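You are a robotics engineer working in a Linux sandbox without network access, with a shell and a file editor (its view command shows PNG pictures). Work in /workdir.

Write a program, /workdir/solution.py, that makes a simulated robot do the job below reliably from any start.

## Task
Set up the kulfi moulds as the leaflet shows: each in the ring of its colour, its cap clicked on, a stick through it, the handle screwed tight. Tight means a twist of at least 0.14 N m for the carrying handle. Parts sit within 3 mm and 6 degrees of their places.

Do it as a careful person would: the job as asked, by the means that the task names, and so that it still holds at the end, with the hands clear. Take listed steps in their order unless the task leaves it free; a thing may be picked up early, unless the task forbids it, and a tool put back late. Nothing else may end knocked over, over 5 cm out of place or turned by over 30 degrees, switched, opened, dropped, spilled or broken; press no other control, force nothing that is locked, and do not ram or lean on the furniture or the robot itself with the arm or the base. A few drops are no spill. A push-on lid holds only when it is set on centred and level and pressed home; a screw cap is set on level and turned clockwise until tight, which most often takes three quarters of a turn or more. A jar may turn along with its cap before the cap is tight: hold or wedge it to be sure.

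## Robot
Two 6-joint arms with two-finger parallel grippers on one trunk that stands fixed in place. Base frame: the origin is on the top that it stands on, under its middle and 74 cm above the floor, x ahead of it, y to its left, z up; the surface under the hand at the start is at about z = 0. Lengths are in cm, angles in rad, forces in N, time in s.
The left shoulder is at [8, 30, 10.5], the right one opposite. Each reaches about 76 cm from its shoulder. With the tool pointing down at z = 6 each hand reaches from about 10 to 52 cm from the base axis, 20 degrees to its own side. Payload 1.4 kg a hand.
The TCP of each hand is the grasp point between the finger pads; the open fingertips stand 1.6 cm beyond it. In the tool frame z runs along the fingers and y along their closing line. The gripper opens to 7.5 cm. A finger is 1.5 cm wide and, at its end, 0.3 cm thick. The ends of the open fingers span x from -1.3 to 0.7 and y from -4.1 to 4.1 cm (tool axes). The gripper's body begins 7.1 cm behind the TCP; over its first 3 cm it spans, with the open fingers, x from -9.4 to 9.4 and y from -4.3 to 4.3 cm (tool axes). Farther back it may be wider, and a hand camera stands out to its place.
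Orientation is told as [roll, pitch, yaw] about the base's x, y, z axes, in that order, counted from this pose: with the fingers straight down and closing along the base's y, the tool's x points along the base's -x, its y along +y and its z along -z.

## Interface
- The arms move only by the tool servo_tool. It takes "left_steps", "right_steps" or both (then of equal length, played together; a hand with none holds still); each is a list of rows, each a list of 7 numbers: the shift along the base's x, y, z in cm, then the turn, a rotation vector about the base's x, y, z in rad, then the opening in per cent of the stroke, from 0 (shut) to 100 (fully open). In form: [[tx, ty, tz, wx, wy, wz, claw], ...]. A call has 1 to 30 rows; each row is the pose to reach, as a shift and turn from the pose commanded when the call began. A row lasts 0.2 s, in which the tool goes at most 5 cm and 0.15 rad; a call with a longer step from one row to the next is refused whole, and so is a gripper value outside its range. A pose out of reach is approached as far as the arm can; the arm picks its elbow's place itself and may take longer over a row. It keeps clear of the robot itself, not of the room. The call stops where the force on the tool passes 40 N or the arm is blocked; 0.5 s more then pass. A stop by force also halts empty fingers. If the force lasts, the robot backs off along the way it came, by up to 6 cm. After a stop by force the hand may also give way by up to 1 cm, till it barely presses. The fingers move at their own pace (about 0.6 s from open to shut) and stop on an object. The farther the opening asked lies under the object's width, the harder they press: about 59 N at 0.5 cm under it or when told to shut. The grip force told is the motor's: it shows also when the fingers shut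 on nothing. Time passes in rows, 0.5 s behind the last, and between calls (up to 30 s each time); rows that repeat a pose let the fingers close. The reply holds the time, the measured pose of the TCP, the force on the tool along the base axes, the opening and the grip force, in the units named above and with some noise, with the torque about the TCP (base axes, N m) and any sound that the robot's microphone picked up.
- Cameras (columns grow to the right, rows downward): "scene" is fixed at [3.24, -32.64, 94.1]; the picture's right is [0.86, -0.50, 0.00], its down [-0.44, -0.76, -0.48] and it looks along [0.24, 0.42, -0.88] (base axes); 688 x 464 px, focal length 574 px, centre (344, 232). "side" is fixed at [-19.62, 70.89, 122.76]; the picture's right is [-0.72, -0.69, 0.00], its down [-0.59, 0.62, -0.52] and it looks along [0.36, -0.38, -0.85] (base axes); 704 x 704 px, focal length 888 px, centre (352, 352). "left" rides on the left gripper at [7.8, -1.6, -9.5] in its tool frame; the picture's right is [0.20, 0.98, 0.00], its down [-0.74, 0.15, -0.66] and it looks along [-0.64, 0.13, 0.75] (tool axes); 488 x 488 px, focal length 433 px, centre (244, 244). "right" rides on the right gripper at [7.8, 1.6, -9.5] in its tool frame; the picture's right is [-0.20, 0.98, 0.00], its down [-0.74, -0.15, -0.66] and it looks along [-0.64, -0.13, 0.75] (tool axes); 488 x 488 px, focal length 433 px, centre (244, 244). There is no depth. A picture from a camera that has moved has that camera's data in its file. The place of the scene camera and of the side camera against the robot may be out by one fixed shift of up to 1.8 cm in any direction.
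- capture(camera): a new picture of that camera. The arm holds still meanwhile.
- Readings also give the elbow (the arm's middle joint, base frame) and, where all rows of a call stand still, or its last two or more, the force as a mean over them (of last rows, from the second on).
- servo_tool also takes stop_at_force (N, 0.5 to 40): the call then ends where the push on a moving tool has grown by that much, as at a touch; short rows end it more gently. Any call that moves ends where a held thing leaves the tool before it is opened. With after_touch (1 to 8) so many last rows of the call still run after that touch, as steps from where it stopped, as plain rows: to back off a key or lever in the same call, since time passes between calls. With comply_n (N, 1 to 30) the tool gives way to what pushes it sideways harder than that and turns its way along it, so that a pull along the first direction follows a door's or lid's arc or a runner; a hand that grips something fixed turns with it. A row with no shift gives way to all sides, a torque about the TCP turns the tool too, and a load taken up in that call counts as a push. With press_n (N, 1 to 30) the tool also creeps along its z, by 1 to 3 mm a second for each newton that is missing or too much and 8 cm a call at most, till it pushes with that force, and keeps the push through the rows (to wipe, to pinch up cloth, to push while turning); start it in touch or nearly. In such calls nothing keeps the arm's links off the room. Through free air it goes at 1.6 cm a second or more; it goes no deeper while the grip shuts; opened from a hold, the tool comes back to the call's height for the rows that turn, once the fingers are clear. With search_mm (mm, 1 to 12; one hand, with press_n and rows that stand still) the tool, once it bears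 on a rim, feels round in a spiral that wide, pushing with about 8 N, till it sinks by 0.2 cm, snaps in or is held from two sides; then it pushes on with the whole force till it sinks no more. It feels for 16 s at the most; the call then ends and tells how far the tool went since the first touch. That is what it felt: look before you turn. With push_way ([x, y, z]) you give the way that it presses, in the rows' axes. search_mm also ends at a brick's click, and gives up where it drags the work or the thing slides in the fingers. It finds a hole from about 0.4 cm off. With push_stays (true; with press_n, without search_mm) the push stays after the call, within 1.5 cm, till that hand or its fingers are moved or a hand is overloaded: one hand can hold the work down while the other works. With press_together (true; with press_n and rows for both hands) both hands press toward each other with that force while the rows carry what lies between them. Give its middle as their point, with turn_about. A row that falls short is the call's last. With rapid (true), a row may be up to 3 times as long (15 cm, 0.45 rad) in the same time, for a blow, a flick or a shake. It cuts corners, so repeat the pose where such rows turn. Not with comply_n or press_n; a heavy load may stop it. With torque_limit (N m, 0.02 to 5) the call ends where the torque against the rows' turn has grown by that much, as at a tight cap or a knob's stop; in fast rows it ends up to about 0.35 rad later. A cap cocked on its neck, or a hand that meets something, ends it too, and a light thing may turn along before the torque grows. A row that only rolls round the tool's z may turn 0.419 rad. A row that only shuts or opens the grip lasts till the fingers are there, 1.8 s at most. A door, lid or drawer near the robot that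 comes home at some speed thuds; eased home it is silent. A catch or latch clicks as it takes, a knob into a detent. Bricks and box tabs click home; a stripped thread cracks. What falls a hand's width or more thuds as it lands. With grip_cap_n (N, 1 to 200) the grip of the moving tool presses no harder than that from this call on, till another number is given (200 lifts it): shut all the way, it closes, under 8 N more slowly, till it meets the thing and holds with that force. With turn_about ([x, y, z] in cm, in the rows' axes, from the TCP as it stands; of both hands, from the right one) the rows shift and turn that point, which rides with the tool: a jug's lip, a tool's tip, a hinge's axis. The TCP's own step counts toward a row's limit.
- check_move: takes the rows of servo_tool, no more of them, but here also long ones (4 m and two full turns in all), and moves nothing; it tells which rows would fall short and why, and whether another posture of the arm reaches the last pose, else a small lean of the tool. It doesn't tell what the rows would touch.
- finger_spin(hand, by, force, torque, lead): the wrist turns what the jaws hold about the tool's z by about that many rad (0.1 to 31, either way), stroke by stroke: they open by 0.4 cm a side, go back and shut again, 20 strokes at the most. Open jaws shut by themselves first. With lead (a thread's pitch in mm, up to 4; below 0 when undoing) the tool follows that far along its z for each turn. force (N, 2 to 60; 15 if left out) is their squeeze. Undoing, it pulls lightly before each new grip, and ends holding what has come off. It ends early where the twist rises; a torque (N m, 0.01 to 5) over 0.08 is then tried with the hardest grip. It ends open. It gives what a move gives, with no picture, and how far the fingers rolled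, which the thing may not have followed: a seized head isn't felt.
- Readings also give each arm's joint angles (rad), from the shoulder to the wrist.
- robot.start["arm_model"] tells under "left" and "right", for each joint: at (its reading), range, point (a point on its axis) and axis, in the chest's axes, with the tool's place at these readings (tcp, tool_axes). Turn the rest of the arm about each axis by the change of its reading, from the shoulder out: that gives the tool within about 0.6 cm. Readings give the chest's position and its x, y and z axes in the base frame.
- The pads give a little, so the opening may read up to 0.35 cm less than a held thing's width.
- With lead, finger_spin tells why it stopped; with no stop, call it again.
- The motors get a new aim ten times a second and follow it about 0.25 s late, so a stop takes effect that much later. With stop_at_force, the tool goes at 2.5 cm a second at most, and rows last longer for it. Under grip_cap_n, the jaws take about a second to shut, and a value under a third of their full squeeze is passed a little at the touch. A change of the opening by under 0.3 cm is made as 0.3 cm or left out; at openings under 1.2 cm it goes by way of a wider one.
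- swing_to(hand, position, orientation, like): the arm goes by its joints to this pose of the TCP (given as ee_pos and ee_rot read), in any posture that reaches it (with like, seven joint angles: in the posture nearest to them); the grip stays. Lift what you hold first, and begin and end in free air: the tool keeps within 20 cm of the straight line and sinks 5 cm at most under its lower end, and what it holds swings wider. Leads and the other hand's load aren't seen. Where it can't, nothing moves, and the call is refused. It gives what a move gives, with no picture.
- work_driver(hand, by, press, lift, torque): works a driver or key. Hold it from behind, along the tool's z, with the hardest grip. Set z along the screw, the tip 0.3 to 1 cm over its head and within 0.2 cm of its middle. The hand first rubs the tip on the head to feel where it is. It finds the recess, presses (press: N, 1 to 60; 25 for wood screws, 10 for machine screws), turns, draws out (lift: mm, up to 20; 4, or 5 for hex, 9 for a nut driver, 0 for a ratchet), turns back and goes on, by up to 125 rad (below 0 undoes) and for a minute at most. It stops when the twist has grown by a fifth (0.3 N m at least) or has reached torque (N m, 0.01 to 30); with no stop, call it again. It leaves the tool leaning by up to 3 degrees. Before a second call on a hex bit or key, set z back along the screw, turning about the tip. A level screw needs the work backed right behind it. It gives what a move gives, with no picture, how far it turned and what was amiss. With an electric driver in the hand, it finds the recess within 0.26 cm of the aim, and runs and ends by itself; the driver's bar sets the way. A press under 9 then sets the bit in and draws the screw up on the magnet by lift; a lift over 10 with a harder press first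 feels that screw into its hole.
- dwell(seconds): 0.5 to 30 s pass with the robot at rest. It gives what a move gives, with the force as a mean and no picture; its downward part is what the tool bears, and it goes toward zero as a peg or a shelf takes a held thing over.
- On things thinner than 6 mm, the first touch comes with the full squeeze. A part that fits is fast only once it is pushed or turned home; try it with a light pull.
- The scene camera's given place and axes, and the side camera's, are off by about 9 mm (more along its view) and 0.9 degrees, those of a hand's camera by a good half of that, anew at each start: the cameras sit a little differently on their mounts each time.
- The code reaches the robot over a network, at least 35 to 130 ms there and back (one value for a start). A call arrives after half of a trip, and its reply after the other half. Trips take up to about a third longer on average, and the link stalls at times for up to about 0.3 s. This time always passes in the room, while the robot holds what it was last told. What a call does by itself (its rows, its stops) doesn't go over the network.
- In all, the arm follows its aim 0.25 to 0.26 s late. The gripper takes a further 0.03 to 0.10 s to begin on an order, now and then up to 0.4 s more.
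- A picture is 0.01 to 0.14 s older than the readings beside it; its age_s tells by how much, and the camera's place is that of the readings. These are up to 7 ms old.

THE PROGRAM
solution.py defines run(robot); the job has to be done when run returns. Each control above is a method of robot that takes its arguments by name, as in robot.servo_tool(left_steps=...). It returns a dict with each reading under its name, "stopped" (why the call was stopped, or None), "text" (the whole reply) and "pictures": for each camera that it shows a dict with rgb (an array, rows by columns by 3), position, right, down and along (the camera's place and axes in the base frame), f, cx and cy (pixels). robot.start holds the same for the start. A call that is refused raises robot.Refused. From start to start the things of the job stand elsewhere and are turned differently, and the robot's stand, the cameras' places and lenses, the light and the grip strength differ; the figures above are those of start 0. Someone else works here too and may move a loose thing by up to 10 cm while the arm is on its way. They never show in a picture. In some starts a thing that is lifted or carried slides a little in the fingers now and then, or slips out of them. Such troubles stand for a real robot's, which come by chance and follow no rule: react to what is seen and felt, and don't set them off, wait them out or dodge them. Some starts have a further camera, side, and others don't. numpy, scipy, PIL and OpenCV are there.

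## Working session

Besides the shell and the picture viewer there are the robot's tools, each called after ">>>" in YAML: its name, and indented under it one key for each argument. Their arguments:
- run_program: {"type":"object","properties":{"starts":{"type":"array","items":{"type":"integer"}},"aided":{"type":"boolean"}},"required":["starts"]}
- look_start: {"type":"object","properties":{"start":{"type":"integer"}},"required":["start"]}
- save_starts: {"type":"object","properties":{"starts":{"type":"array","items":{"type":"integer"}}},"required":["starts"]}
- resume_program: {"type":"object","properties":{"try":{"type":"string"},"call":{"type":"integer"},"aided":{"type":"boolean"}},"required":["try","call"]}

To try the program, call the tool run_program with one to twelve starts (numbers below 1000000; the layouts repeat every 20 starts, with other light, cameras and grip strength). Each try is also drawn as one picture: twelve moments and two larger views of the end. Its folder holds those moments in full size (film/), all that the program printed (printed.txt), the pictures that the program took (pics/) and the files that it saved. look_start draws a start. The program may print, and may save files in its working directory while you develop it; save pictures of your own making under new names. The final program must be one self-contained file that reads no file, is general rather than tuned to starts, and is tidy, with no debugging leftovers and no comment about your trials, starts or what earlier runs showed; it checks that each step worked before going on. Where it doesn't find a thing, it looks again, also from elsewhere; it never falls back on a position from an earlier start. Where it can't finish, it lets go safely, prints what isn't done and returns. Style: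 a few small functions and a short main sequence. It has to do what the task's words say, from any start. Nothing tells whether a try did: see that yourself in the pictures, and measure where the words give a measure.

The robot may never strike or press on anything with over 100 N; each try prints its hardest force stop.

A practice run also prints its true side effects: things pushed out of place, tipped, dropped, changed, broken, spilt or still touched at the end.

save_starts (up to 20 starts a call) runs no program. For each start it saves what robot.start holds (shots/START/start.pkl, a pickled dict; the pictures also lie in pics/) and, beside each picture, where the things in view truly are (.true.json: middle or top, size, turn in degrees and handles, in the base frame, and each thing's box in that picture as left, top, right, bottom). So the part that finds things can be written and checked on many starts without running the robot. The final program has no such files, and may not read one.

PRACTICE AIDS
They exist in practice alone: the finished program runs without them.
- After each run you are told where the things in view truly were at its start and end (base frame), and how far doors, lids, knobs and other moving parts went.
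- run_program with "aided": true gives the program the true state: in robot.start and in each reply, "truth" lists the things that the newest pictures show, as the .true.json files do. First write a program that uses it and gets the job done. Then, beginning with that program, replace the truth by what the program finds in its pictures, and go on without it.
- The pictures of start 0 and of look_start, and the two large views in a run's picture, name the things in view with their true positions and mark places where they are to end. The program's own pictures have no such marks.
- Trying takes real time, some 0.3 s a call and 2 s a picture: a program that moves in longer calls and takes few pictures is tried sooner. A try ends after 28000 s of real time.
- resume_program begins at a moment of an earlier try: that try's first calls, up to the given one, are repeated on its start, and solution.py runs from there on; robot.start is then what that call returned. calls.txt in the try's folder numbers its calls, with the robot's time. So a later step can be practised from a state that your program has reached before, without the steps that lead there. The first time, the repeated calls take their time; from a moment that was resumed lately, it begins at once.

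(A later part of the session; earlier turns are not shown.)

```bash
cd /workdir && cat src/70_plan.py src/80_look.py
```

```text
# ---------------------------------------------------------------- planning grips

SPINS = headings(10)
HOVER = 2.5     # how high over its seat a part waits to be lined up


def squared(pose):
    """The pose of a round thing, spun so that its y axis is level if it leans."""
    x, y, z = pose[:3, 2]
    return pose if z > 0.995 else shift(pos(pose)) @ turn(2, np.arctan2(y, x)) @ turn(1, np.arccos(z))


def clamped(held):
    """A part's pose in the tool frame once the pads have centred and squared it."""
    point = pos(inv(held)) * UP
    return shift(pos(held @ shift(point)) * [1, 0, 1]) @ turn(1, np.arctan2(held[..., 0, 2], held[..., 2, 2])) @ shift(-point)


def rate(room, tools, offsets, opening, leeway):
    """What it costs to work at each tool pose and at its offsets: tight room, joints near their limits, jaws off level.

    Plans are made with as little leeway as will do, and carried out with some more.
    """
    q = room.arm.inverse(shift(offsets) @ tools)
    slant, spare = abs(tools[..., 2, 1]), joint_room(q).min(0)
    able, costs = (spare > 0.06 - 0.1 * leeway) & (slant < 0.42 + 0.2 * leeway), np.full(spare.shape, np.inf)
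    if able.any():
        gaps, (_, _, elbow, _, yaw, roll) = room.gaps(q[:, able], opening).min(0), q[0, able].T
        tight = 0.4 * (2 - gaps).clip(0)**2 + 10 * (0.15 - gaps).clip(0)
        costs[able] = (np.where(gaps.min(-1) > 0.15 - leeway, tight.sum(-1), np.inf) + 5 * slant[able]
                       + 30 * (0.25 - spare[able]).clip(0)**2 + 0.6 * yaw**2 + 0.4 * roll**2 + 45 * (1.05 - elbow).clip(0)**2)
    return costs


def tilt(tools):
    return np.arccos(-tools[..., 2, 2].clip(-1, 1)) / DEG


def likeness(tools, tool):
    return 1 - np.tanh(3 * np.linalg.norm(rotvec(tools @ inv(tool)), axis=-1))


def rate_takes(room, part, grips, leeway):
    """Tool poses, by grip and spin, to take a part, and their costs."""
    tools = squared(part.pose) @ SPINS @ grips[:, None]
    way = part.approach(tools)
    costs = rate(room, tools, np.array([0 * way, way / 2, way, 0 * way + part.lift * UP]), part.opening, leeway)
    costs += sum(3 * likeness(tools, tool)**0.3 for tool in part.failed_tools)
    return tools, costs + (0.04 * abs(tilt(grips) - part.best_tilt) + 6 * abs(grips[:, 2, 1]))[:, None]


def rate_puts(room, part, grips, goal, depth, leeway):
    """Tool poses, by grip and spin, to put a part at goal from by depth higher up, and their costs."""
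    tools = squared(goal) @ SPINS @ grips[:, None]
    return tools, rate(room, tools, np.outer([0, 0.5, 1], (depth + HOVER) * UP)[:, None, None], part.widths[1] + 1.3, leeway)


class Move:
    """The cheapest way for one of some hands to take a part to a goal: its home, or a place on the table."""

    def __init__(self, job, hands, part, goal=None, leeway=0, under_way=False):
        self.part, self.goal, self.leeway, self.cost, grips = part, goal, leeway, np.inf, part.grips(goal)
        for hand in hands:
            room = job.room(hand)
            room.solids += job.scene.stacks(part) if goal is None else []
            tools, takes = rate_takes(room, part, grips, leeway)
            takes += (0.7 * (tilt(grips) - part.most_tilt).clip(0)[:, None] if goal is None else 0) - 2 * under_way * likeness(tools, hand.pose)
            able = np.flatnonzero(takes.min(1) < np.inf)
            if len(able):
                _, puts = rate_puts(job.room(hand, part), part, inv(clamped(inv(grips[able]))), *self.ending(job.scene), leeway)
                costs = takes[able].min(1) + puts.min(1)
                if costs.min() < self.cost:
                    grip = able[costs.argmin()]
                    self.cost, self.hand, self.tool = costs.min(), hand, tools[grip, takes[grip].argmin()]

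    def ending(self, scene):
        """Where the part is let go, and how deep it goes in to get there."""
        part = self.part
        return (scene.home(part.ring, part.seat), part.entry - part.seat) if self.goal is None else (self.goal, 1.0)


def hemmed_in(job, part):
    """Whether the filled stand would leave no good way to take a part."""
    rooms = [Room(hand, job.room(hand).solids + job.scene.stacks(part)) for hand in job.hands]
    return part.pose is not None and min(rate_takes(room, part, part.grips(None), 0)[1].min() for room in rooms) > 9


def staging_places(job, part, count=10):
    """Free places on the table that suit both the hand nearest to a part and the one nearest to its home."""
    spots, room = job.scene.free_spots(part)
    costs = 0.5 * (9 - room).clip(0) + np.where(room < 4.5, np.inf, 0)
    for end in (part.middle, pos(job.scene.home(part.ring, 0))):
        base = min((pos(hand.base) for hand in job.hands), key=lambda p: np.linalg.norm(p - end))
        costs += (np.linalg.norm(pos(spots) - base, axis=1) - 33)**2 / 60 + np.linalg.norm(pos(spots) - end, axis=1) / 25
    while count and costs.min() < np.inf:
        spot, count = spots[costs.argmin()], count - 1
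        costs[np.linalg.norm(pos(spots) - pos(spot), axis=1) < 5] = np.inf
        yield spot


def placed(part, pose):
    part = copy.copy(part)
    part.pose = pose
    return part


def options(job, parts, leeway):
    """Moves that take one of the parts home, or else to where it can be taken home from, each with what it costs in all."""
    def plan(part, goal=None):
        return Move(job, job.hands, part, goal, leeway)

    found = [(move.cost - 6, move) for move in map(plan, parts)]
    for part in parts if min(cost for cost, _ in found) > 3 else []:
        spots = list(staging_places(job, part))
        moves = [plan(part, spot) for spot in spots if not part.thin]
        found += [(move.cost / 2 + plan(placed(part, move.goal)).cost, move) for move in moves if move.cost < np.inf]
        if part.lying and min(cost for cost, _ in found) > 15:
            for spot, move in ((spot, plan(part, lying)) for spot in spots[:3] for lying in job.scene.lying_at(spot, part.shape)):
                if move.cost < np.inf:
                    turned = placed(part, move.goal)
                    found.append((5 + move.cost / 2 + min(plan(turned).cost, np.inf if part.thin else plan(turned, spot).cost), move))
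    return found


def next_move(job, parts):
    for leeway in (0, 0.3, 0.6):
        cost, move = min(options(job, parts, leeway), key=lambda option: option[0])
        if cost < np.inf:
            return move
    raise Failed(f"no way to take the {parts[0]} home")


# ---------------------------------------------------------------- looking round

# Until the table has been looked at, the arms keep above all that may stand on it and in front of where the leaflet may lean.
UNSEEN = [Solid(shift([30, 0, 0]), (200, 200, 15)), Solid(shift([38, 0, 0]) @ turn(1, LEAFLET_LEAN) @ shift([30, 0, 0]), (30, 200, 200))]
RANDOM = np.random.default_rng(0)
CLOSE_UPS = np.array([turn(2, heading * DEG) @ turn(1, (90 + dip) * DEG) @ turn(2, (90 + spin) * DEG) @ shift([0, 0.2 * distance, -distance])
                      for heading, dip, spin, distance in grid(np.arange(0, 360, 12), [5, 15, 25, 35, 45, 55], [-60, -40, -20, 0, 20, 40, 60], [22, 26, 31, 37, 44])])


class Hand(Arm):
    """An arm with its camera, the postures that it looks from, and what it holds (held is that part's pose in the tool frame)."""

    def __init__(self, robot, side):
        super().__init__(robot, side)
        self.camera, self.part, self.held = HandCamera(self), None, None
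        self.parking = np.array([1.4 if side == "left" else -1.4, -0.4, 1.3, 1.1, 0, 0])
        self.lookouts = RANDOM.uniform([-1.9, -1.1, 0.5, -0.3, -1.3, -1.9], [1.9, 1.2, 2.6, 1.45, 1.3, 1.9], (14000, 6))

    @property
    def load(self):
        return NO_BALLS if self.part is None else carried(self.held, self.part.balls)

    def check_grip(self):
        low, high = self.part.widths
        if not low < self.width < high:
            raise Failed(f"the {self.side} hand hasn't got the {self.part}")

    def holding(self, frame, height):
        """The tool pose, turned no more than need be, that has the held part at a height on a frame's axis."""
        now = inv(frame) @ self.pose @ self.held
        return frame @ shift(height * UP) @ inv(standing(pos(now), now[:3, 2])) @ now @ inv(self.held)

    def over(self, seat, height):
        """The tool pose that has the held part by height over its entry, on the arc along which the shoulder lowers it in."""
        return self.arc(self.holding(seat, self.part.entry - 0.25), pos(self.held), height + 0.25)

    def sight(self, points):
        """How well each point is seen from each lookout, from 0 to 1, and the way from it to the camera."""
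        cameras, points = np.float32(self.forward(self.lookouts) @ self.camera.mount), np.float32(points)
        local = apply(inv(cameras), points)
        across, down = np.moveaxis(local[..., :2] / np.maximum(local[..., 2:], 1), -1, 0)
        open_view = (abs(across) < 0.5) & (down > -0.5) & ((down < -0.14) | ((abs(across) < 0.23) & (down < 0.45)))
        return open_view * ((72 - np.linalg.norm(local, axis=-1)) / 27).clip(0, 1), pos(cameras)[:, None] - points

    def sight_from_above(self, points):
        sight, ways = self.sight(points)
        return sight * ((unit(ways)[..., 2] - 0.4) / 0.4).clip(0, 1), ways[:, 0]


class Watcher:
    """The two hands and the fixed cameras, and the scene as they have seen it."""

    def __init__(self, robot):
        self.robot, self.scene = robot, Scene()
        self.hands = [Hand(robot, "left"), Hand(robot, "right")]
        self.corrections = {name: np.eye(4) for name in ("scene", "side") if name in robot.start["pictures"]}
        for hand in self.hands:
            hand.lookouts = np.vstack([q[self.room(hand).gaps(q, FULL_OPENING).min(-1) > 3.5] for q in np.split(hand.lookouts, 10)])

    def other(self, hand):
        return self.hands[hand is self.hands[0]]

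    def room(self, hand, *but, now=False):
        """What a hand has to keep clear of, now or once the other is parked."""
        known, other = UNSEEN + POLE if self.scene.spots is None else self.scene.solids(*but), self.other(hand)
        return Room(hand, known + arm_solids(other, other.q if now else other.parking))

    def move(self, hand, q, within=0.01):
        """Takes a hand through free air to joint angles q."""
        if abs(hand.q - q).max() > within:
            hand.swing(self.room(hand, hand.part, now=True).route(q, hand.load, hand.lookouts))

    def park(self, hand):
        self.move(hand, hand.parking, 0.15)

    def travel(self, hand, q):
        self.park(self.other(hand))
        self.move(hand, q)

    def look(self, hand, picture=None):
        picture = picture or self.robot.capture(camera=hand.side)["pictures"][hand.side]
        view = hand.camera.view(picture, hand.width)
        other = self.other(hand)
        robot = POLE + arm_solids(hand, view.q)[:3] + arm_solids(other, other.q)[:-1]
        return view.without([solid.corners for solid in robot]).without([apply(other.pose, finger) for finger in hand_solids(other.width)], 8)

    def look_from(self, hand, q):
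        self.travel(hand, q)
        return self.without_loads(self.look(hand))

    def without_loads(self, view):
        return view.without([solid.corners for hand in self.hands if hand.part for solid in hand.part.shape.solids(hand.pose @ hand.held)])

    def vantage(self, hand, tool, point):
        """The joint angles nearest to a tool pose at which the camera has a point well in sight, and not behind a held cap."""
        steps = grid([0, 2, 4, 6, 9, 12], [0, 2, 4, 6], [0, 10, 20, 30, 40])
        ahead = unit((tool @ hand.camera.mount)[:3, 2] * [1, 1, 0])
        tools = shift(steps[:, 1:2] * UP - steps[:, :1] * ahead) @ tool @ turn(1, steps[:, 2] * DEG)
        q, (across, down, along) = hand.inverse(tools), apply(inv(tools @ hand.camera.mount), point[None])[:, 0].T
        gaps = self.room(hand, hand.part).gaps(q, hand.width, hand.load).min(-1)
        costs = steps @ [1, 1, 0.25] + 200 * (-0.42 - down / along).clip(0) + 200 * (abs(across) / along - 0.35).clip(0)
        costs += 80 * (down / along + 0.26).clip(0) * isinstance(hand.part, Cap)
        return q[np.where((joint_room(q) > 0.05) & (gaps >= min(gaps[0], 1.5)), costs, 1e3 + costs[0] + steps.sum(1)).argmin()]

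    def watch(self, hand, point, *across):
        """Brings the other hand to where its camera has a clear, near view of a point by this one's fingers, square to some directions."""
        other, cameras = self.other(hand), shift(point) @ CLOSE_UPS
        q, ways = other.inverse(cameras @ inv(other.camera.mount)), pos(cameras) - point
        costs = 4 * ((unit(ways) @ np.transpose(across))**2).sum(1) + np.linalg.norm(ways, axis=1) / 15 + 0.15 * abs(q - other.q).sum(1) + 0.3 * (q[:, 4:]**2).sum(1)
        best = np.argsort(np.where(joint_room(q) > 0.05, costs, np.inf))[:1000]
        gaps = self.room(other, now=True).gaps(q[best], FULL_OPENING).min(-1)
        rays = point + unit(ways[best])[:, None] * np.arange(3, 16, 0.5)[:, None]
        hidden = 1 - np.min([solid.gap(rays).min(1) for solid in self.scene.things(hand.part)], 0).clip(0, 1.2)
        able = (joint_room(q[best]) > 0.05) & (gaps > 1.5)
        for k in best[able][np.argsort((costs[best] + 3 * hidden + 1.5 * (3.2 - gaps).clip(0))[able])[:20:3]]:
            with suppress(Failed):
                return self.move(other, q[k])
        raise Failed(f"the {other.side} hand can't get a view of the {hand.part}")

    def fixed_views(self):
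        """Views from the fixed cameras, with the hands out of the way."""
        self.travel(self.hands[0], self.hands[0].parking)
        robot, views = POLE + [solid for hand in self.hands for solid in arm_solids(hand, hand.q)], {}
        for name, correction in self.corrections.items():
            picture = self.robot.capture(camera=name)["pictures"][name]
            views[name] = View(picture, correction @ camera_pose(picture)).without([solid.corners for solid in robot])
            views[name].grey = table_grey(views[name])
        return views

    def scan(self, points, need, most):
        """Yields views of some points, up to so many a hand, each time from the lookout that shows most of what is still needed."""
        sights = {hand: hand.sight_from_above(points) for hand in self.hands}
        suited = np.argmax([np.sort(sight, 0)[-8:].sum(0) + 0.01 * sight.sum(0) for sight, _ in sights.values()], 0)
        for hand in sorted(self.hands, key=lambda hand: abs(hand.q - hand.parking).max() < 0.15):
            sight, eyes = sights[hand]
            own, fresh = need * (suited == self.hands.index(hand)), RANDOM.uniform(0.7, 1, len(eyes))
            enough = 0.015 * (need**2).sum()
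            for _ in range(most):
                gains = (np.minimum(sight, own) * own).sum(1) * fresh
                if gains.max() <= enough:
                    break
                best = (gains / (6 + abs(hand.lookouts - hand.q).sum(1))).argmax()
                view = self.look_from(hand, hand.lookouts[best])
                own = (own - sight[best] * sample(view.free, view.pixels(points)).clip(0.3)).clip(0)
                fresh *= (np.linalg.norm(eyes - eyes[best], axis=1) / 12).clip(0, 1)
                yield view

    def spot_stand(self, view, low=(0, -50), high=(60, 50)):
        """The stand's fit in a view, or None."""
        guess, score = Overhead([view], low, high).stand(self.scene.tops)
        fit = self.scene.fit_stand(view, guess) if score > 1.3 else None
        return fit if fit and fit.support > 0.65 - 0.035 * sum(mould.done for mould in self.scene.moulds) and fit.seen > 120 else None

    def locate_stand(self):
        """Finds the stand roughly, with a fixed camera or else with the hands'."""
        points = grid(np.arange(20, 48, 4.0), np.arange(-36, 37, 4.0), [5])
        for views in (self.fixed_views().values(), self.scan(points, np.full(len(points), 2.0), 8)):
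            for fit in filter(None, map(self.spot_stand, views)):
                return self.scene.move_stand(fit.pose)
        raise Failed("the stand is nowhere to be seen")

    def sight_stand(self, hand):
        """Looks at the stand in postures that differ as much as they can."""
        sight, variety, sightings = hand.sight_from_above(apply(self.scene.stand, 1.3 * RING_PLACES + 5 * UP))[0].mean(1), 2.5, []
        for _ in range(10):
            q = hand.lookouts[(sight**1.5 * variety * RANDOM.uniform(0.8, 1, len(sight))).argmax()]
            variety = np.minimum(variety, np.linalg.norm((hand.lookouts - q) * [1, 1, 1, 1.5, 1.5, 1], axis=1))
            view = self.look_from(hand, q)
            sightings.append((view, self.spot_stand(view, pos(self.scene.stand) - 22, pos(self.scene.stand) + 22)))
            if sum(fit is not None for _, fit in sightings) == 6:
                break
        return [(view, fit) for view, fit in sightings if fit]

    def calibrate(self, hand, anchored):
        """Calibrates a hand on the stand, which keeps its known place if anchored and not moved. Returns the views taken."""
        for _ in range(3):
            sightings = self.sight_stand(hand)
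            if len(sightings) >= 4:
                stand, misfits = hand.camera.calibrate(sightings, level(sightings[-1][1].pose), 6)
                if anchored and np.linalg.norm(difference(stand, self.scene.stand) * [1, 1, 1, 0, 0, 30]) < 1.5:
                    stand, misfits = hand.camera.calibrate(sightings, self.scene.stand, 0.05)
                if np.sort(misfits)[-2] < 10 and misfits[-1] < 25:
                    self.scene.move_stand(stand)
                    return [self.look(hand, view.picture) for view, _ in sightings]
            self.locate_stand()
        raise Failed(f"the {hand.side} hand's camera can't be calibrated")

    def get_ready(self):
        """Raises the hands, calibrates all cameras on the stand and maps the table."""
        for hand in self.hands:
            frame = shift(pos(hand.pose)) @ turn(2, hand.q[0])
            hand.line(frame @ shift([-1, 0, 11]) @ turn(1, -27 * DEG) @ inv(frame) @ hand.pose, 2.5)
        self.locate_stand()
        first, second = sorted(self.hands, key=lambda hand: np.linalg.norm(pos(hand.base) - pos(self.scene.stand)))
        views = self.calibrate(first, False) + self.calibrate(second, True)
        views += self.scan(*self.unseen(views), 8)
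        for name, view in self.fixed_views().items():
            fit = self.spot_stand(view)
            if fit:
                self.corrections[name] = self.scene.stand @ inv(fit.pose)
                view.pose = self.corrections[name] @ view.pose
                views.append(view)
        self.scene.map_fixtures(self.overhead(views))
        self.find(self.scene.moulds + self.scene.caps + [self.scene.handle], views)

    def overhead(self, views):
        y = pos(self.scene.stand)[1]
        return Overhead(views, (-4, y - 58), (68, y + 58))

    def unseen(self, views):
        """Points of the table where parts may lie, and how many more good looks each needs."""
        overhead = self.overhead(views)
        points = overhead.places[::6, ::6] + 3 * UP
        looks = overhead.map("table", 3)[::6, ::6, 1] if views else 0 * points[..., 0]
        robot = POLE + [solid for hand in self.hands for solid in arm_solids(hand, hand.q)[:2]]
        open_ground = np.min([solid.gap(points - 2.8 * UP) for solid in robot + self.scene.things(*self.scene.parts)], 0) > 1
        wanted = open_ground & (abs(points[..., 0] - 28) < 27) & (abs(points[..., 1] - pos(self.scene.stand)[1] - 3) < 46)
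        return points[wanted], (1.5 - looks[wanted]).clip(0)

    def find_holder(self):
        middle = pos(self.scene.holder[0].pose) * [1, 1, 0] if self.scene.holder else pos(self.scene.stand) - [0, 26, 0]
        points = middle + grid([-6, 0, 6], [-9, 0, 9], [8])
        self.scene.map_holder(self.overhead(list(self.scan(points, np.full(len(points), 3.0), 5))))

    def find(self, parts, views):
        """Finds parts in some views, and takes more views for those that are missing or doubtful."""
        for least in (0.58, 0.52, 0.46, 0.42):
            overhead, doubts = self.overhead(views), []
            for part in sorted(parts, key=lambda part: part.shade == "white"):
                fit = self.scene.search(part, overhead, 6 if part.shade == "white" else 3) if views else None
                part.pose = fit.pose if fit and fit.merit > least else None
                doubts += [apply(fit.pose, part.shape.core)[1]] if fit and 0.25 < fit.merit <= least else []
            parts = [part for part in parts if part.pose is None]
            if not parts:
                return
            points, need = self.unseen(views)
            if len(doubts) < len(parts):
                views = views + list(self.scan(points, need + 0.3, 5))
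            if doubts:
                views = views + list(self.scan(np.array(doubts), np.full(len(doubts), 1.8), 4))
```

```bash
cd /workdir && sed -n 1,250p src/85_job.py
```

```text
# ---------------------------------------------------------------- handling parts

PITCH = 0.125 / (2 * np.pi)     # how far the handle's thread advances for each rad
SLIPS = turn(1, np.arange(-36, 37, 9) * DEG)     # how a part may turn between the pads


class Job(Watcher):
    missed = ()

    def guesses(self, view, part):
        """Where a part is taken to be, then where else a view has it, then how else it may rest there."""
        yield part.pose
        if part.shown is not STICK_IN_HOLDER:
            fit = self.scene.search(part, Overhead([view], part.middle - 16, part.middle + 16))
            yield from [fit.pose] if fit and fit.merit > 0.35 else []
            yield from self.scene.resting(part.shape, part.pose)

    def spot(self, hand, part, slack):
        """Notes exactly where a part is, looking round it if it has been moved."""
        view = self.scene.bare(self.look(hand)) if part.shown is STICK else self.look(hand)
        for guess in self.guesses(view, part):
            clear = next(self.scene.unhidden([view], apply(guess, part.shown.core)[1], *self.scene.stack(part)))
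            loose = 0.015 if guess[2, 2] > 0.999 else 0.06
            fit = look_closely(part.shown, part.shade, guess, [clear], np.array([slack, slack, 0.6 * slack, loose, loose, 0.1]))
            if fit.support > (0.48 if guess is part.pose else 0.56) and fit.filled > 0.3 and fit.seen > 20:
                hole = 3.5 * UP
                part.pose = shift(pos(fit.pose @ shift(hole)) - hole) if part.shown is STICK_IN_HOLDER else fit.pose
                return
        part.pose = None
        raise Failed(f"the {part} isn't where it was")

    def take(self, move, lift):
        hand, part, leeway = move.hand, move.part, move.leeway + 0.35
        hand.opening = part.opening
        for _ in range(4):
            self.travel(hand, hand.inverse(shift(part.approach(move.tool)) @ move.tool))
            self.spot(hand, part, 0.7)
            move = Move(self, [hand], part, move.goal, leeway, under_way=True)
            if move.cost == np.inf:
                raise Failed(f"the {part} can't be taken as planned")
            if np.linalg.norm(difference(shift(part.approach(move.tool)) @ move.tool, hand.pose) * [1, 1, 1, 6, 6, 6]) < 2:
                break
        grip = inv(part.pose) @ move.tool
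        hand.line(shift(0.55 * part.approach(move.tool)) @ move.tool, 1.0)
        self.spot(hand, part, 0.3)
        tool = part.pose @ grip
        if np.linalg.norm(pos(tool) - pos(move.tool)) > 1.5:
            raise Failed(f"the {part} has moved")
        hand.line(tool, 0.6)
        hand.settle(tool, within=0.15, height=0.2)
        if np.linalg.norm(pos(tool) - pos(hand.pose)) > 0.8:
            hand.line(shift(part.approach(tool)) @ tool, 1.0)
            raise Failed(f"something is in the way of taking the {part}")
        hand.grip(0, part.force)
        hand.part, hand.held = part, clamped(inv(hand.pose) @ part.pose)
        hand.check_grip()
        hand.line(shift(lift * UP) @ hand.pose, 1.0)
        if part.shape is STICK and (hand.force[2] < -5.5 or np.linalg.norm(hand.torque) > 0.25):
            hand.line(tool, 0.5)
            self.let_go(hand)
            raise Failed("the stick is caught")

    def hover(self, hand, goal, depth):
        """The tool pose at which the held part best waits over its goal."""
        tools, costs = rate_puts(self.room(hand, hand.part), hand.part, inv(hand.held)[None], goal, depth, 1)
        if costs.min() == np.inf:
            raise Failed(f"the {hand.part} can't be put there as it is held")
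        costs += np.tanh(4 * np.linalg.norm(tools[..., :3, 1] - hand.pose[:3, 1], axis=-1))
        return shift((depth + HOVER) * UP) @ tools[0, costs.argmin()]

    def sight_load(self, hand, *views):
        """Notes how the part sits in the hand, by some views of it. Tells whether they show it."""
        part, views = hand.part, [copy.copy(view) for view in views]
        for view in views:
            view.pose = inv(hand.pose) @ view.pose
        slack = np.array([0.8, 0.12, 0.5, 0.012, 0.12, 0.012])
        if part.thin:
            slack = slack * ([0.3, 1, 0.3, 1, 0.3, 1] if len(views) == 1 else [1.4, 6 if part.shape is HANDLE else 1, 1.5, 1, 1, 1])
        fit = look_closely(part.shape, part.shade, hand.held, views, slack)
        if fit.support < 0.66 and len(views) > part.thin:
            slipped = [look_closely(part.shape, part.shade, held, views, slack * [1.2, 1, 2, 1, 1, 1]) for held in SLIPS @ hand.held]
            best = max(slipped, key=lambda fit: fit.support * (1 + fit.filled))
            fit = best if best.support * (1 + best.filled) > 1.1 * fit.support * (1 + fit.filled) else fit
        if fit.support > 0.45:
            hand.held = fit.pose
        return fit.support > 0.45

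    def sight_seat(self, view, part, slack, note=True):
        """The part's seat as a view has it, going by the whole stand and then by the part under it; None if the view doesn't show it."""
        scene, view, under = self.scene, self.without_loads(view), self.scene.under(part)
        stand = scene.fit_stand(view, scene.stand, np.array([slack, slack, 0.6 * slack, 0.015, 0.015, slack / 12]))
        error, seat, support = stand.pose @ inv(scene.stand), scene.seat(part), stand.support
        if under:
            view.pose = inv(error) @ view.pose
            clear = next(scene.unhidden([view], apply(under.pose, under.top.core)[1], part, *scene.stack(under)))
            fit = look_closely(under.top, under.shade, under.pose, [clear], np.array([0.4, 0.4, 0.01, 0.01, 0.01, 0.01]))
            if fit.support > 0.55 and fit.seen > 55 and fit.filled > 0.5:
                seat, support = fit.pose @ shift(-under.rest * UP), support + fit.support - 0.55
        if support < 0.45 or stand.seen < 40:
            return None
        if note:
            if under:
                under.pose = seat @ shift(under.rest * UP)
            scene.move_stand(stand.pose)
        return error @ seat

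    def find_seat(self, hand):
        """Carries the held part to where its seat is in sight, and finds the stand anew if it has been moved."""
        part, scene = hand.part, self.scene
        for _ in range(3):
            hover = self.hover(hand, scene.home(part.ring, part.seat), part.entry - part.seat)
            self.travel(hand, self.vantage(hand, hover, pos(scene.home(part.ring, part.entry))))
            hand.check_grip()
            view = self.look(hand)
            self.sight_load(hand, view)
            seat = self.sight_seat(view, part, 0.7)
            if seat is not None:
                return seat
            self.stand_views()
        raise Failed(f"the place for the {part} can't be made out")

    def side_view(self, hand, seat):
        """The other hand's view of the held part, set right by the seat in it."""
        part, view = hand.part, self.look(self.other(hand))
        there = self.sight_seat(view, part, 0.7, False)
        if there is None:
            raise Failed(f"the place for the {part} is out of sight")
        view.pose = shift(pos((seat - there) @ shift(part.entry * UP))) @ view.pose
        return next(self.scene.unhidden([view], pos(hand.pose @ hand.held) + UP, *self.scene.stack(part)))

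    def measure(self, hand, seat, slack):
        """Looks at the held part and its seat together. Returns the seat's frame."""
        hand.check_grip()
        part = hand.part
        if part is self.scene.handle:
            first = self.side_view(hand, seat)
            self.watch(hand, pos(seat) + part.entry * UP, unit(pos(first.pose - seat) * [1, 1, 0]))
            self.sight_load(hand, first, self.side_view(hand, seat))
            return seat
        view = self.look(hand)
        if not part.thin:
            self.sight_load(hand, view)
        here = self.sight_seat(view, part, slack)
        seat = seat if here is None else here
        if part.thin:
            self.sight_load(hand, view, self.side_view(hand, seat))
        return seat

    def line_up(self, hand, seat):
        """Holds the part just over its seat. Returns the seat's frame as seen from there."""
        part = hand.part
        for n in range(5):
            trial = part.thin and n == 0
            tool = hand.over(seat, part.gap + 1.2 * trial)
            if np.linalg.norm(rotvec(tool @ inv(hand.pose))) > 12 * DEG:
                raise Failed(f"the {part} has turned in the fingers")
            hand.settle(tool, pos(hand.held), within=0.05)
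            seat = self.measure(hand, seat, 0.25 if n else 0.45)
            height = pos(inv(seat) @ hand.pose @ hand.held)[2] - part.entry
            miss = difference(hand.pose @ hand.held, hand.over(seat, height) @ hand.held)
            ev("miss", miss[:2], round(height, 2), miss[3:5] / DEG)
            if np.hypot(*miss[:2]) < part.play and np.linalg.norm(miss[3:]) < 2.5 * DEG and not trial:
                break
        return seat

    def enter(self, hand, seat, depth):
        """Lines the held part up and lowers it by depth into its seat, anew if it meets the rim. Returns the seat's frame."""
        part = hand.part
        for _ in range(3):
            seat, foot = self.line_up(hand, seat), pos(hand.held)
            hand.dip(hand.over(seat, 0.45), foot)
            hand.trim(hand.over(seat, pos(inv(seat) @ hand.pose @ hand.held)[2] - part.entry), foot, 0.05)
            ev("ready", pos(inv(seat) @ hand.pose @ hand.held), hand.force)
            for _ in range(2):
                hand.dip(hand.over(seat, -0.6), foot)
            ev("dipped", pos(inv(seat) @ hand.pose @ hand.held), hand.force)
            if depth > 0.6:
                hand.line(hand.holding(seat, part.entry - depth), 0.25)
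            ev("enter", pos(inv(seat) @ hand.pose @ hand.held), hand.force)
            if pos(inv(seat) @ hand.pose @ hand.held)[2] < part.entry - max(depth / 2, depth - 0.55):
                return seat
            hand.dip(hand.over(seat, part.gap), foot)
        raise Failed(f"the {part} doesn't go in")

    def let_go(self, hand):
        part = hand.part
        way = placed(part, hand.pose @ hand.held).approach(hand.pose)
        hand.relax()
        hand.grip(min(hand.width + 1.4, FULL_OPENING))
        hand.part = None
        with suppress(Failed):
            hand.line(shift(way) @ hand.pose, 1.0)

    def set_down(self, hand, goal, depth=1.0):
        """Puts the held part on the table."""
        part = hand.part
        self.travel(hand, hand.inverse(self.hover(hand, goal, depth)))
        hand.check_grip()
        self.sight_load(hand, self.look(hand))
        hand.settle(shift(depth * UP) @ hand.holding(goal, 0), pos(hand.held), within=0.15)
        hand.line(shift(-0.15 * UP) @ hand.holding(goal, 0), 0.25)
        part.pose = self.scene.resting(part.shape, goal)[0]
        self.let_go(hand)

    def seat_mould(self, hand, seat):
        seat = self.enter(hand, seat, 1.2)
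        hand.line(hand.holding(seat, 2.0), 0.6)
        hand.settle(hand.holding(seat, 1.6), pos(hand.held))
        hand.line(hand.holding(seat, Mould.seat), 0.25)

    def seat_cap(self, hand, seat):
        """Presses the cap ever harder until it clicks, and takes a fresh grip if it doesn't."""
        hand.snapped = False
        seat = self.enter(hand, seat, 0.6)
        tool = hand.holding(seat, Cap.seat + 0.1)
        for _ in range(3):
            with suppress(Failed):
                for _ in range(7):
                    if not hand.snapped:
                        hand.press(5, pos(hand.held))
                        ev("press", pos(inv(seat) @ hand.pose @ hand.held), hand.force)
            if hand.snapped:
                return
            hand.relax()
            hand.grip(hand.width + 1.2)
            hand.settle(tool, within=0.15)
            hand.grip(0, Cap.force)
            hand.check_grip()
        raise Failed(f"the {hand.part} doesn't click")

    def seat_stick(self, hand, seat):
        seat = self.enter(hand, seat, 1.9)
        hand.line(hand.holding(seat, Stick.seat), 0.5)
        ev("stick", pos(inv(seat) @ hand.pose @ hand.held), hand.force)
        if pos(inv(seat) @ hand.pose @ hand.held)[2] > Stick.seat + 1:
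            raise Failed("the stick is stuck")

    def seat_handle(self, hand, seat):
        handle = hand.part
        self.enter(hand, seat, 0.6)
        for _ in range(2):
            hand.press(3, pos(hand.held))
        ev("handle", pos(inv(seat) @ hand.pose @ hand.held), hand.force)
        if pos(inv(seat) @ hand.pose @ hand.held)[2] > handle.seat + 0.3:
            raise Failed("the handle doesn't go onto its stud")

    def stroke(self, hand):
        """The tool poses of the widest clockwise turn that the hand can give the handle as it holds it."""
```

```bash
cd /workdir && sed -n 251,480p src/85_job.py; cat dev/xq.py dev/w2.py
```

```text
        axis = pos(hand.pose @ hand.held @ shift(KNOB.core[1]))
        tools = shift(axis) @ headings(5, 65)[::-1] @ shift(-axis) @ hand.pose
        q, here = hand.inverse(tools), len(tools) // 2
        able = (joint_room(q) > 0.1) & (self.room(hand, hand.part).gaps(q, 4.5).min(-1) > 0.6)
        return tools[here - np.cumprod(able[here - 1::-1]).sum():here + 1 + np.cumprod(able[here + 1:]).sum()]

    def screw(self, hand):
        """Turns the handle stroke by stroke, until a fresh grip meets the tightening torque at once."""
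        self.park(self.other(hand))
        tools, turned, snug = self.stroke(hand), 0, False
        while turned < 7 * 360 * DEG and len(tools) > 4:
            path, before = hand.inverse(shift(-min(PITCH * turned, 0.5) * UP) @ tools), hand.pose
            stopped = hand.follow(path[abs(path - hand.q).sum(1).argmin():], torque_limit=0.2)
            angle = -difference(hand.pose, before)[5]
            ev("turn", round((turned + angle) / DEG), stopped, hand.torque)
            if snug and stopped and angle < 20 * DEG:
                return self.wrench(hand)
            turned, snug = turned + max(angle, 20 * DEG), stopped
            hand.relax()
            hand.grip(4.4)
            hand.follow(path[abs(path - hand.q).sum(1).argmin()::-1])
            hand.settle(hand.forward(path[0]), within=0.15)
            hand.grip(0, Handle.force)
            hand.check_grip()
        raise Failed("the handle doesn't get tight")

    def wrench(self, hand):
        """Gives the snug handle a last, slow and firm twist."""
        axis = pos(hand.pose @ hand.held @ shift(KNOB.core[1]))
        hand.follow(hand.inverse(shift(axis) @ turn(2, -np.arange(1, 9) * 2 * DEG) @ shift(-axis) @ hand.pose), torque_limit=0.35)
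        ev("wrench", hand.torque)

    def lift_clear(self, hand):
        """Draws the held part up out of its seat."""
        hand.check_grip()
        hand.line(shift(max(hand.part.entry + HOVER - pos(hand.pose @ hand.held)[2], 0) * UP) @ hand.pose, 0.6)

    def bring_home(self, hand):
        """Puts the held part into its seat, in up to three goes."""
        part, scene = hand.part, self.scene
        for last in (False, False, True):
            try:
                seat = self.find_seat(hand)
                self.travel(hand, hand.inverse(self.hover(hand, shift(pos(seat) + part.seat * UP), part.entry - part.seat)))
                if part.thin:
                    self.watch(hand, pos(seat) + (part.entry + 0.5) * UP, np.cross(UP, hand.pose[:3, 1]), 0.7 * UP)
                return {Mould: self.seat_mould, Cap: self.seat_cap, Stick: self.seat_stick, Handle: self.seat_handle}[type(part)](hand, seat)
            except Failed:
                if last:
                    raise
            self.lift_clear(hand)
            if isinstance(part, Stick):
                part.ring = min(scene.free_rings, key=lambda ring: (ring - part.ring - 1) % len(COLOURS))
            if scene.under(part):
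                self.sight_home(scene.under(part), self.stand_views())

    def carry_out(self, move):
        hand, part = move.hand, move.part
        self.take(move, part.lift)
        if move.goal is not None:
            return self.set_down(hand, move.goal)
        self.bring_home(hand)
        self.scene.note_home(part)
        if part is self.scene.handle:
            self.screw(hand)
        self.let_go(hand)

    def put_aside(self, hand):
        """Puts the held part back where it was or on a free place; tilted, if it can't be put down square as it is held."""
        part, scene = hand.part, self.scene
        self.lift_clear(hand)
        goals, room = [] if part.shown is STICK_IN_HOLDER else [(-2, part.pose)], self.room(hand, part)
        for spot in staging_places(self, part, 5):
            goals += [(0, goal) for goal in (scene.lying_at(spot, part.shape) if part.thin else [spot])]
            for tool in hand_pose(0, np.array([-35, -15, 10]) * DEG):
                balls = carried(tool, np.vstack([hand.load, hand_balls(hand.side, hand.width)]))
                tilted = shift([*-placed(part, tool @ hand.held).middle[:2], 0.2 - (balls[:, 2] - balls[:, 3]).min()]) @ tool @ hand.held
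                goals += [(15 + 20 * abs(tilted[2, 2] - (not part.thin)), goal) for goal in spot @ headings(60) @ tilted]
        costs = [cost + rate_puts(room, part, inv(hand.held)[None], goal, 1, 0.5)[1].min() for cost, goal in goals]
        self.set_down(hand, goals[np.argmin(costs)][1])

    def recover(self):
        """Puts down what a hand still holds, or lets go of it if it is home or there is no other way."""
        for hand in self.hands:
            part = hand.part
            if part is not None and not part.done:
                with suppress(Failed):
                    self.put_aside(hand)
            if hand.part is not None:
                part.done, part.pose = False, None
                with suppress(Failed):
                    self.let_go(hand)

    def stand_views(self):
        """Finds the stand exactly. Returns views of it from above, each set right by the stand in it."""
        scene = self.scene
        for _ in range(3):
            views = []
            for view in self.scan(apply(scene.stand, RING_PLACES + 9 * UP), np.full(len(RING_PLACES), 2.2), 4):
                fit = self.spot_stand(view, pos(scene.stand) - 22, pos(scene.stand) + 22)
                if fit and fit.seen > 300:
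                    scene.move_stand(fit.pose)
                    view.pose = inv(fit.pose) @ view.pose
                    views.append(view)
            for view in views:
                view.pose = scene.stand @ view.pose
            if len(views) > 1:
                return views
            self.locate_stand()
        raise Failed("the stand can't be looked over")

    def sight_home(self, part, views):
        """Notes how a part stands in its place. Returns how far its top is off, or None if the views don't show it there."""
        home, top = self.scene.home(part.ring, part.rest), shift(part.shape.length * UP)
        clear = list(self.scene.unhidden(views, apply(home, part.top.core)[1], *self.scene.stack(part)))
        fit = look_closely(part.top, part.shade, home, clear, np.array([0.8, 0.8, 0.3, 0.03, 0.03, 0.01]))
        ev("inspect", part, round(fit.support, 2), round(fit.filled, 2), pos(fit.pose @ top - home @ top))
        if fit.support < 0.45 or fit.filled < 0.3:
            return None
        if not part.thin:
            part.pose = shift((part.rest - pos(fit.pose)[2]) * UP) @ fit.pose
        return np.linalg.norm(pos(part.pose @ top - home @ top)[:2])

    def inspect(self, parts):
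        """Looks whether parts are home. Those that turn up elsewhere count as not done; returns those that lean."""
        views = self.stand_views()
        offsets = {part: self.sight_home(part, views) for part in parts}
        missing = [part for part in parts if offsets[part] is None]
        for part in missing:
            part.done, part.pose = False, None
        self.find(missing, [])
        for part in missing:
            if part.pose is None:
                self.scene.note_home(part)
        return [part for part in parts if part not in missing and not part.thin and offsets[part] > 0.3]

    def straighten(self, part):
        """Lifts a leaning mould a little, by itself or by its cap, and sets it down upright."""
        move = Move(self, self.hands, part)
        if move.cost < np.inf:
            hand, scene = move.hand, self.scene
            self.take(move, 0.4)
            fit = scene.fit_stand(self.look(hand), scene.stand, np.array([0.5, 0.5, 0.3, 0.015, 0.015, 0.04]))
            seat = (fit.pose @ inv(scene.stand) if fit.support > 0.5 else np.eye(4)) @ scene.home(part.ring, 0)
            hand.settle(hand.holding(seat, part.rest + 0.4), pos(hand.held), within=0.05)
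            hand.line(hand.holding(seat, part.rest - 0.05), 0.2)
            self.let_go(hand)
            scene.note_home(part)

    def next_move(self, parts):
        """Plans for the parts that are not home yet. Those that are lost are looked for, and left till last if they don't turn up."""
        if any(isinstance(part, Stick) and part.pose is None and part not in self.missed for part in parts):
            self.find_holder()
        lost = [part for part in parts if part.pose is None]
        self.find(lost if len(lost) == len(parts) else [part for part in lost if part not in self.missed], [])
        self.missed, found = ([part for part in parts if (part.pose is None) is missing] for missing in (True, False))
        if not found:
            raise Failed(f"the {parts[0]} is nowhere to be seen")
        if isinstance(parts[0], Stick):
            self.share_rings(found)
        return next_move(self, found)

    def attempt(self, move):
        """Carries out a move; if it fails, that grip is less liked from then on."""
        try:
            self.carry_out(move)
        except Failed:
            move.part.failed_tools += (move.tool,)
            raise
        move.part.failed_tools = ()

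    def install(self, parts):
        """Takes parts home one by one and looks them over, going on after a mishap."""
        scene, rounds, mishaps = self.scene, 0, 0
        for _ in range(4 * len(parts) + 8):
            try:
                checkpoint(self)
                left = [part for part in parts if not part.done]
                if left:
                    self.attempt(self.next_move(left))
                    continue
                leaning, rounds = self.inspect(parts + [cap for cap in scene.caps if cap.done and cap not in parts]), rounds + 1
                if all(part.done for part in parts) and (not leaning or rounds > 2):
                    return
                for part in leaning:
                    self.straighten(part)
            except Failed as mishap:
                print("Mishap:", mishap)
                self.recover()
                mishaps += 1
                if mishaps > 7:
                    break
        if not all(part.done for part in parts):
            raise Failed(f"not every {type(parts[0]).__name__.lower()} could be put in its place")

    def lay_out(self, parts):
        """Moves the parts that can't be taken home from where they lie."""
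        for part in parts:
            try:
                checkpoint(self)
                move = self.next_move([part])
                if move.goal is not None:
                    self.attempt(move)
            except Failed:
                self.recover()

    def finish(self):
        """Lets go, gets the hands clear and tells what isn't done."""
        self.recover()
        for hand in self.hands * 2:
            with suppress(Failed):
                self.park(hand)
        left = [str(part) for part in self.scene.parts if not part.done]
        print("Not done: " + ", ".join(left) if left else "The kulfi set is put together.")

    def share_rings(self, sticks):
        """Gives the sticks the free ring that lies farthest from the arm beside them, and a lying one the handier end for its foot."""
        for stick in sticks:
            base = min((pos(hand.base) for hand in self.hands), key=lambda base: np.linalg.norm(base - stick.middle))
            stick.ring = max(self.scene.free_rings, key=lambda ring: np.linalg.norm(pos(self.scene.home(ring, 0)) - base))
            if stick.lying:
                ways = stick.pose, stick.pose @ shift(STICK.length * UP) @ turn(0, np.pi)
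                stick.pose = min(ways, key=lambda pose: Move(self, self.hands, placed(stick, pose)).cost)


# ---------------------------------------------------------------- development harness
import pickle,time,os,traceback,io,sys,types
np.set_printoptions(precision=2,suppress=True,linewidth=200)
PICS=[];CALLS=[];MARKS=[];VIEWS={};TRUTH={};EVENTS=[]
def ev(*a):
    t=' '.join(str(x) for x in a);EVENTS.append(f"c{len(CALLS)+C0[0]} p{len(PICS)-1} t{NOW[0]:.0f} {t}")
NOW=[0];C0=[0];T0=[0];FAILS=[0];BUDGET=[2300,9]
class Proxy:
    def __init__(s,r): s._r=r;s.start=r.start;s.Refused=r.Refused;s.last=r.start;s.truth(r.start)
    def truth(s,o):
        for t in o.get('truth') or []:
            if 'stick' not in t['name']: TRUTH[t['name']]=dict(t,at=len(PICS))
        if o.get('truth'): TRUTH['sticks']=[t for t in o['truth'] if 'stick' in t['name']]
    def __getattr__(s,n):
        if n.startswith('__'): raise AttributeError(n)
        def f(**k):
            if NOW[0]-T0[0]>BUDGET[0] or FAILS[0]>BUDGET[1]: raise RuntimeError('dev budget')
            o=getattr(s._r,n)(**k);CALLS.append((n,k,{a:b for a,b in o.items() if a!='pictures'}));NOW[0]=o.get('time_s',NOW[0])
            if n=='capture':
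                p=o['pictures'][k['camera']];p['n']=len(PICS);s.truth(o)
                PICS.append(dict(cam=k['camera'],pic={a:b for a,b in p.items() if a!='rgb'},read={a:b for a,b in s.last.items() if a not in('pictures','truth','text','arm_model')},truth=o.get('truth'),call=len(CALLS)+C0[0]))
            else:
                s.last=o
                extra=[l for l in o['text'].split('\n') if l and not l.startswith(('left_','right_','chest','time_s','left joints','right joints'))]
                if extra or o['stopped']: ev('##',o['stopped'],extra)
            return o
        return f
def keepview(v):
    n=v.picture.get('n')
    return None if n is None else dict(n=n,pose=v.pose.copy(),grey=v.grey,free=np.packbits(v.free>.5))
_fit=Fit.__init__
def _logfit(s,shape,guess,views,*a,**k):
    _fit(s,shape,guess,views,*a,**k)
    if len(views)==1 and views[0].image.shape[2]==3 and 'n' in views[0].picture:
        v=views[0];name=[n for n,x in globals().items() if x is shape]
        MARKS.append(dict(view=keepview(v),shape=name[0] if name else '?',guess=guess,pose=s.pose,support=s.support,seen=s.seen,uv=v.pixels(apply(s.pose,shape.outline(pos(inv(s.pose)@v.pose))[0])).astype(np.float32)))
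Fit.__init__=_logfit
def dumpstate(job):
    sc=job.scene;so=lambda L:[(x.pose,x.half,x.radius,x.least) for x in L]
    return dict(stand=sc.stand,boards=so(sc.boards),leaflet=so(sc.leaflet),holder=so(sc.holder),clutter=so(sc.clutter),spots=sc.spots,parts=[dict(vars(p)) for p in sc.parts],corr=dict(job.corrections),
        hands=[dict(base=h.base,offset=h.offset,q=h.q,aim=h.aim,opening=h.opening,width=h.width,held=h.held,part=None if h.part is None else sc.parts.index(h.part),mount=h.camera.mount,told=h.camera.told,grey=h.camera.grey,lookouts=h.lookouts if not STATES else None) for h in job.hands],time=NOW[0],call=len(CALLS)+C0[0],npic=len(PICS))
STATES=[]
def checkpoint(job): STATES.append(dumpstate(job))
def save(): pickle.dump(STATES,open('states.pkl','wb'));pickle.dump(dict(pics=PICS,calls=CALLS,marks=MARKS,states=STATES,views=VIEWS),open('log.pkl','wb'));open('events.txt','w').write('\n'.join(EVENTS)+'\n')
def truename(p): return p.shade+{'Mould':' kulfi mould','Cap':' mould cap'}.get(type(p).__name__,'?')
def err(p):
    t=TRUTH.get(truename(p))
    if p.pose is None: return 'NONE'
    return '' if not t else f"e{(p.middle-t['centre']).round(2)} {np.arccos(min(1,p.pose[2,2]))/DEG:.0f}/{t['tilt']:.0f}"
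def run(robot):
    robot=Proxy(robot);T0[0]=robot.start['time_s'];t0=time.process_time()
    try: work(robot)
    except Exception: ev(traceback.format_exc());print(traceback.format_exc()[-(500 if 'dev budget' not in traceback.format_exc() else 30):])
    finally: ev('cpu',round(time.process_time()-t0),'MB',__import__('resource').getrusage(0).ru_maxrss//1024);save()
_map=Scene.map_fixtures
def _m(s,o): VIEWS['survey']=[keepview(v) for v in o.views];_map(s,o)
Scene.map_fixtures=_m
_search=Scene.search
def _s(s,p,o,*a):
    f=_search(s,p,o,*a);ev('search',p,len(o.views),f and round(f.merit,2),f and err(placed(p,f.pose)));return f
Scene.search=_s
_cal=HandCamera.calibrate
def _c(s,*a):
    r=_cal(s,*a);ev('cal',s.arm.side,pos(r[0]),r[1].round(1),TRUTH.get('kulfi stand',{}).get('centre'));return r
HandCamera.calibrate=_c
def shapename(shape):
    for n,x in list(globals().items()):
        if x is shape: return n
        if isinstance(x,type) and getattr(x,'top',None) is shape: return n+'.top'
    return '?'
def mark(kind,shape,shade,guess,v,slack,f):
    MARKS.append(dict(kind=kind,view=keepview(v),shape=shapename(shape),shade=shade,guess=guess,slack=slack,pose=f.pose,support=f.support,seen=f.seen,merit=getattr(f,'filled',0),uv=v.pixels(apply(f.pose,shape.outline(pos(inv(f.pose)@v.pose))[0])).astype(np.float32)))
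    ev(kind,shapename(shape),shade,f'f{getattr(f,"filled",0):.2f} s{f.support:.2f} n{f.seen}',f.x[:3],(f.x[3:6]/DEG).round(1))
Fit.__init__=_fit
_lc=look_closely
def look_closely(shape,shade,guess,views,slack):
    f=_lc(shape,shade,guess,views,slack)
    for view in views: mark('fit',shape,shade,guess,view,slack,f)
    return f
_fs=Scene.fit_stand
def _f(s,view,guess,*a):
    f=_fs(s,view,guess,*a);seated=[p for p in s.moulds+s.caps+s.sticks if p.done]
    shape=Group([RING]*6+[PLATE]+[p.top for p in seated],[*RING_PLACES,(0,0,0)]+[RING_PLACES[p.ring]+p.rest*UP for p in seated])
    mark('fit',shape,'stand',guess,view,a,f);return f
Scene.fit_stand=_f
def wrap(cls,name,after=None):
    f=getattr(cls,name)
    def g(s,*a,**k):
        r=f(s,*a,**k);ev('.'+name,*(after(s,r,*a) if after else ()));return r
    setattr(cls,name,g)
def tiltof(P): return round(np.arccos(min(1,abs(P[2,2])))/DEG)
wrap(Job,'take',lambda s,r,m,*a:(m.part,m.hand.side,'cost',round(m.cost,1),'tilt',tiltof(m.hand.pose),'w',m.hand.width,'held',pos(inv(m.hand.held))))
wrap(Job,'spot',lambda s,r,h,p,*a:(p,err(p)))
wrap(Job,'find_seat',lambda s,r,h,*a:(h.q,'tilt',tiltof(h.pose)))
wrap(Job,'let_go')
wrap(Job,'watch',lambda s,r,h,p,*a:(pos(s.other(h).pose@s.other(h).camera.mount)-p,))
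wrap(Job,'straighten',lambda s,r,p:(p,))
wrap(Arm,'settle',lambda s,r,g,p=(0,0,0):(difference(g@shift(p),s.pose@shift(p))*[1,1,1,57,57,57],s.force))
def findstate(robot):
    import glob
    best=(9,);qs=[Arm(robot,side).q for side in('left','right')]
    for f in sorted(glob.glob('/workdir/runs/*/states.pkl'))[::-1][:40]:
        S=pickle.load(open(f,'rb'))
        for st in S:
            e=abs(st['time']-robot.start['time_s'])*.05+max(abs(q-d['q']).max() for q,d in zip(qs,st['hands']))
            if e<best[0]-1e-6: best=(e,S,st,f)
    ev('state',best[0],best[3],best[2]['time'],robot.start['time_s'])
    if best[0]>.15: raise RuntimeError('no state')
    return best[1:3]
def restore(robot):
    S,st=findstate(robot);C0[0]=st['call'];NOW[0]=st['time']
    job=Job.__new__(Job);job.robot=robot;sc=job.scene=Scene();job.corrections=st['corr']
    sc.stand,sc.spots=st['stand'],st['spots']
    if 'fixtures' in st: st['leaflet'],st['holder']=st['fixtures'][:2],st['fixtures'][2:]
    for n in('boards','leaflet','holder','clutter'): setattr(sc,n,[Solid(*x) for x in st[n]])
    for p,d in zip(sc.parts,st['parts']): vars(p).update(d)
    job.hands=[]
    for side,d,d0 in zip(('left','right'),st['hands'],S[0]['hands']):
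        h=Hand.__new__(Hand);Arm.__init__(h,robot,side);c=h.camera=HandCamera.__new__(HandCamera);c.arm=h;c.mount,c.told,c.grey=d['mount'],d['told'],d['grey']
        h.base,h.offset,h.aim,h.opening,h.held,h.lookouts=d['base'],d['offset'],d['aim'],d['opening'],d['held'],d0['lookouts']
        h.part=None if d['part'] is None else sc.parts[d['part']];h.parking=np.array([1.4 if side=='left' else -1.4,-.4,1.3,1.1,0,0]);job.hands.append(h)
    return job
def report(job):
    st=TRUTH.get('kulfi stand');out=[]
    print(len(PICS),'pics',len(CALLS),'calls',round(NOW[0]),'s; not done:',[str(p) for p in job.scene.parts if not p.done])

_nm=next_move
def next_move(job,parts):
    t=time.process_time();move=_nm(job,parts);ev('MOVE',len(STATES)-1,'call',STATES[-1]['call'],move.part,move.hand.side,round(move.cost,1),move.goal is not None and pos(move.goal),round(time.process_time()-t,1));return move
_fi=Failed.__init__
def _fail(s,*a): FAILS[0]+=1;ev('FAILED',*a);_fi(s,*a)
Failed.__init__=_fail
```

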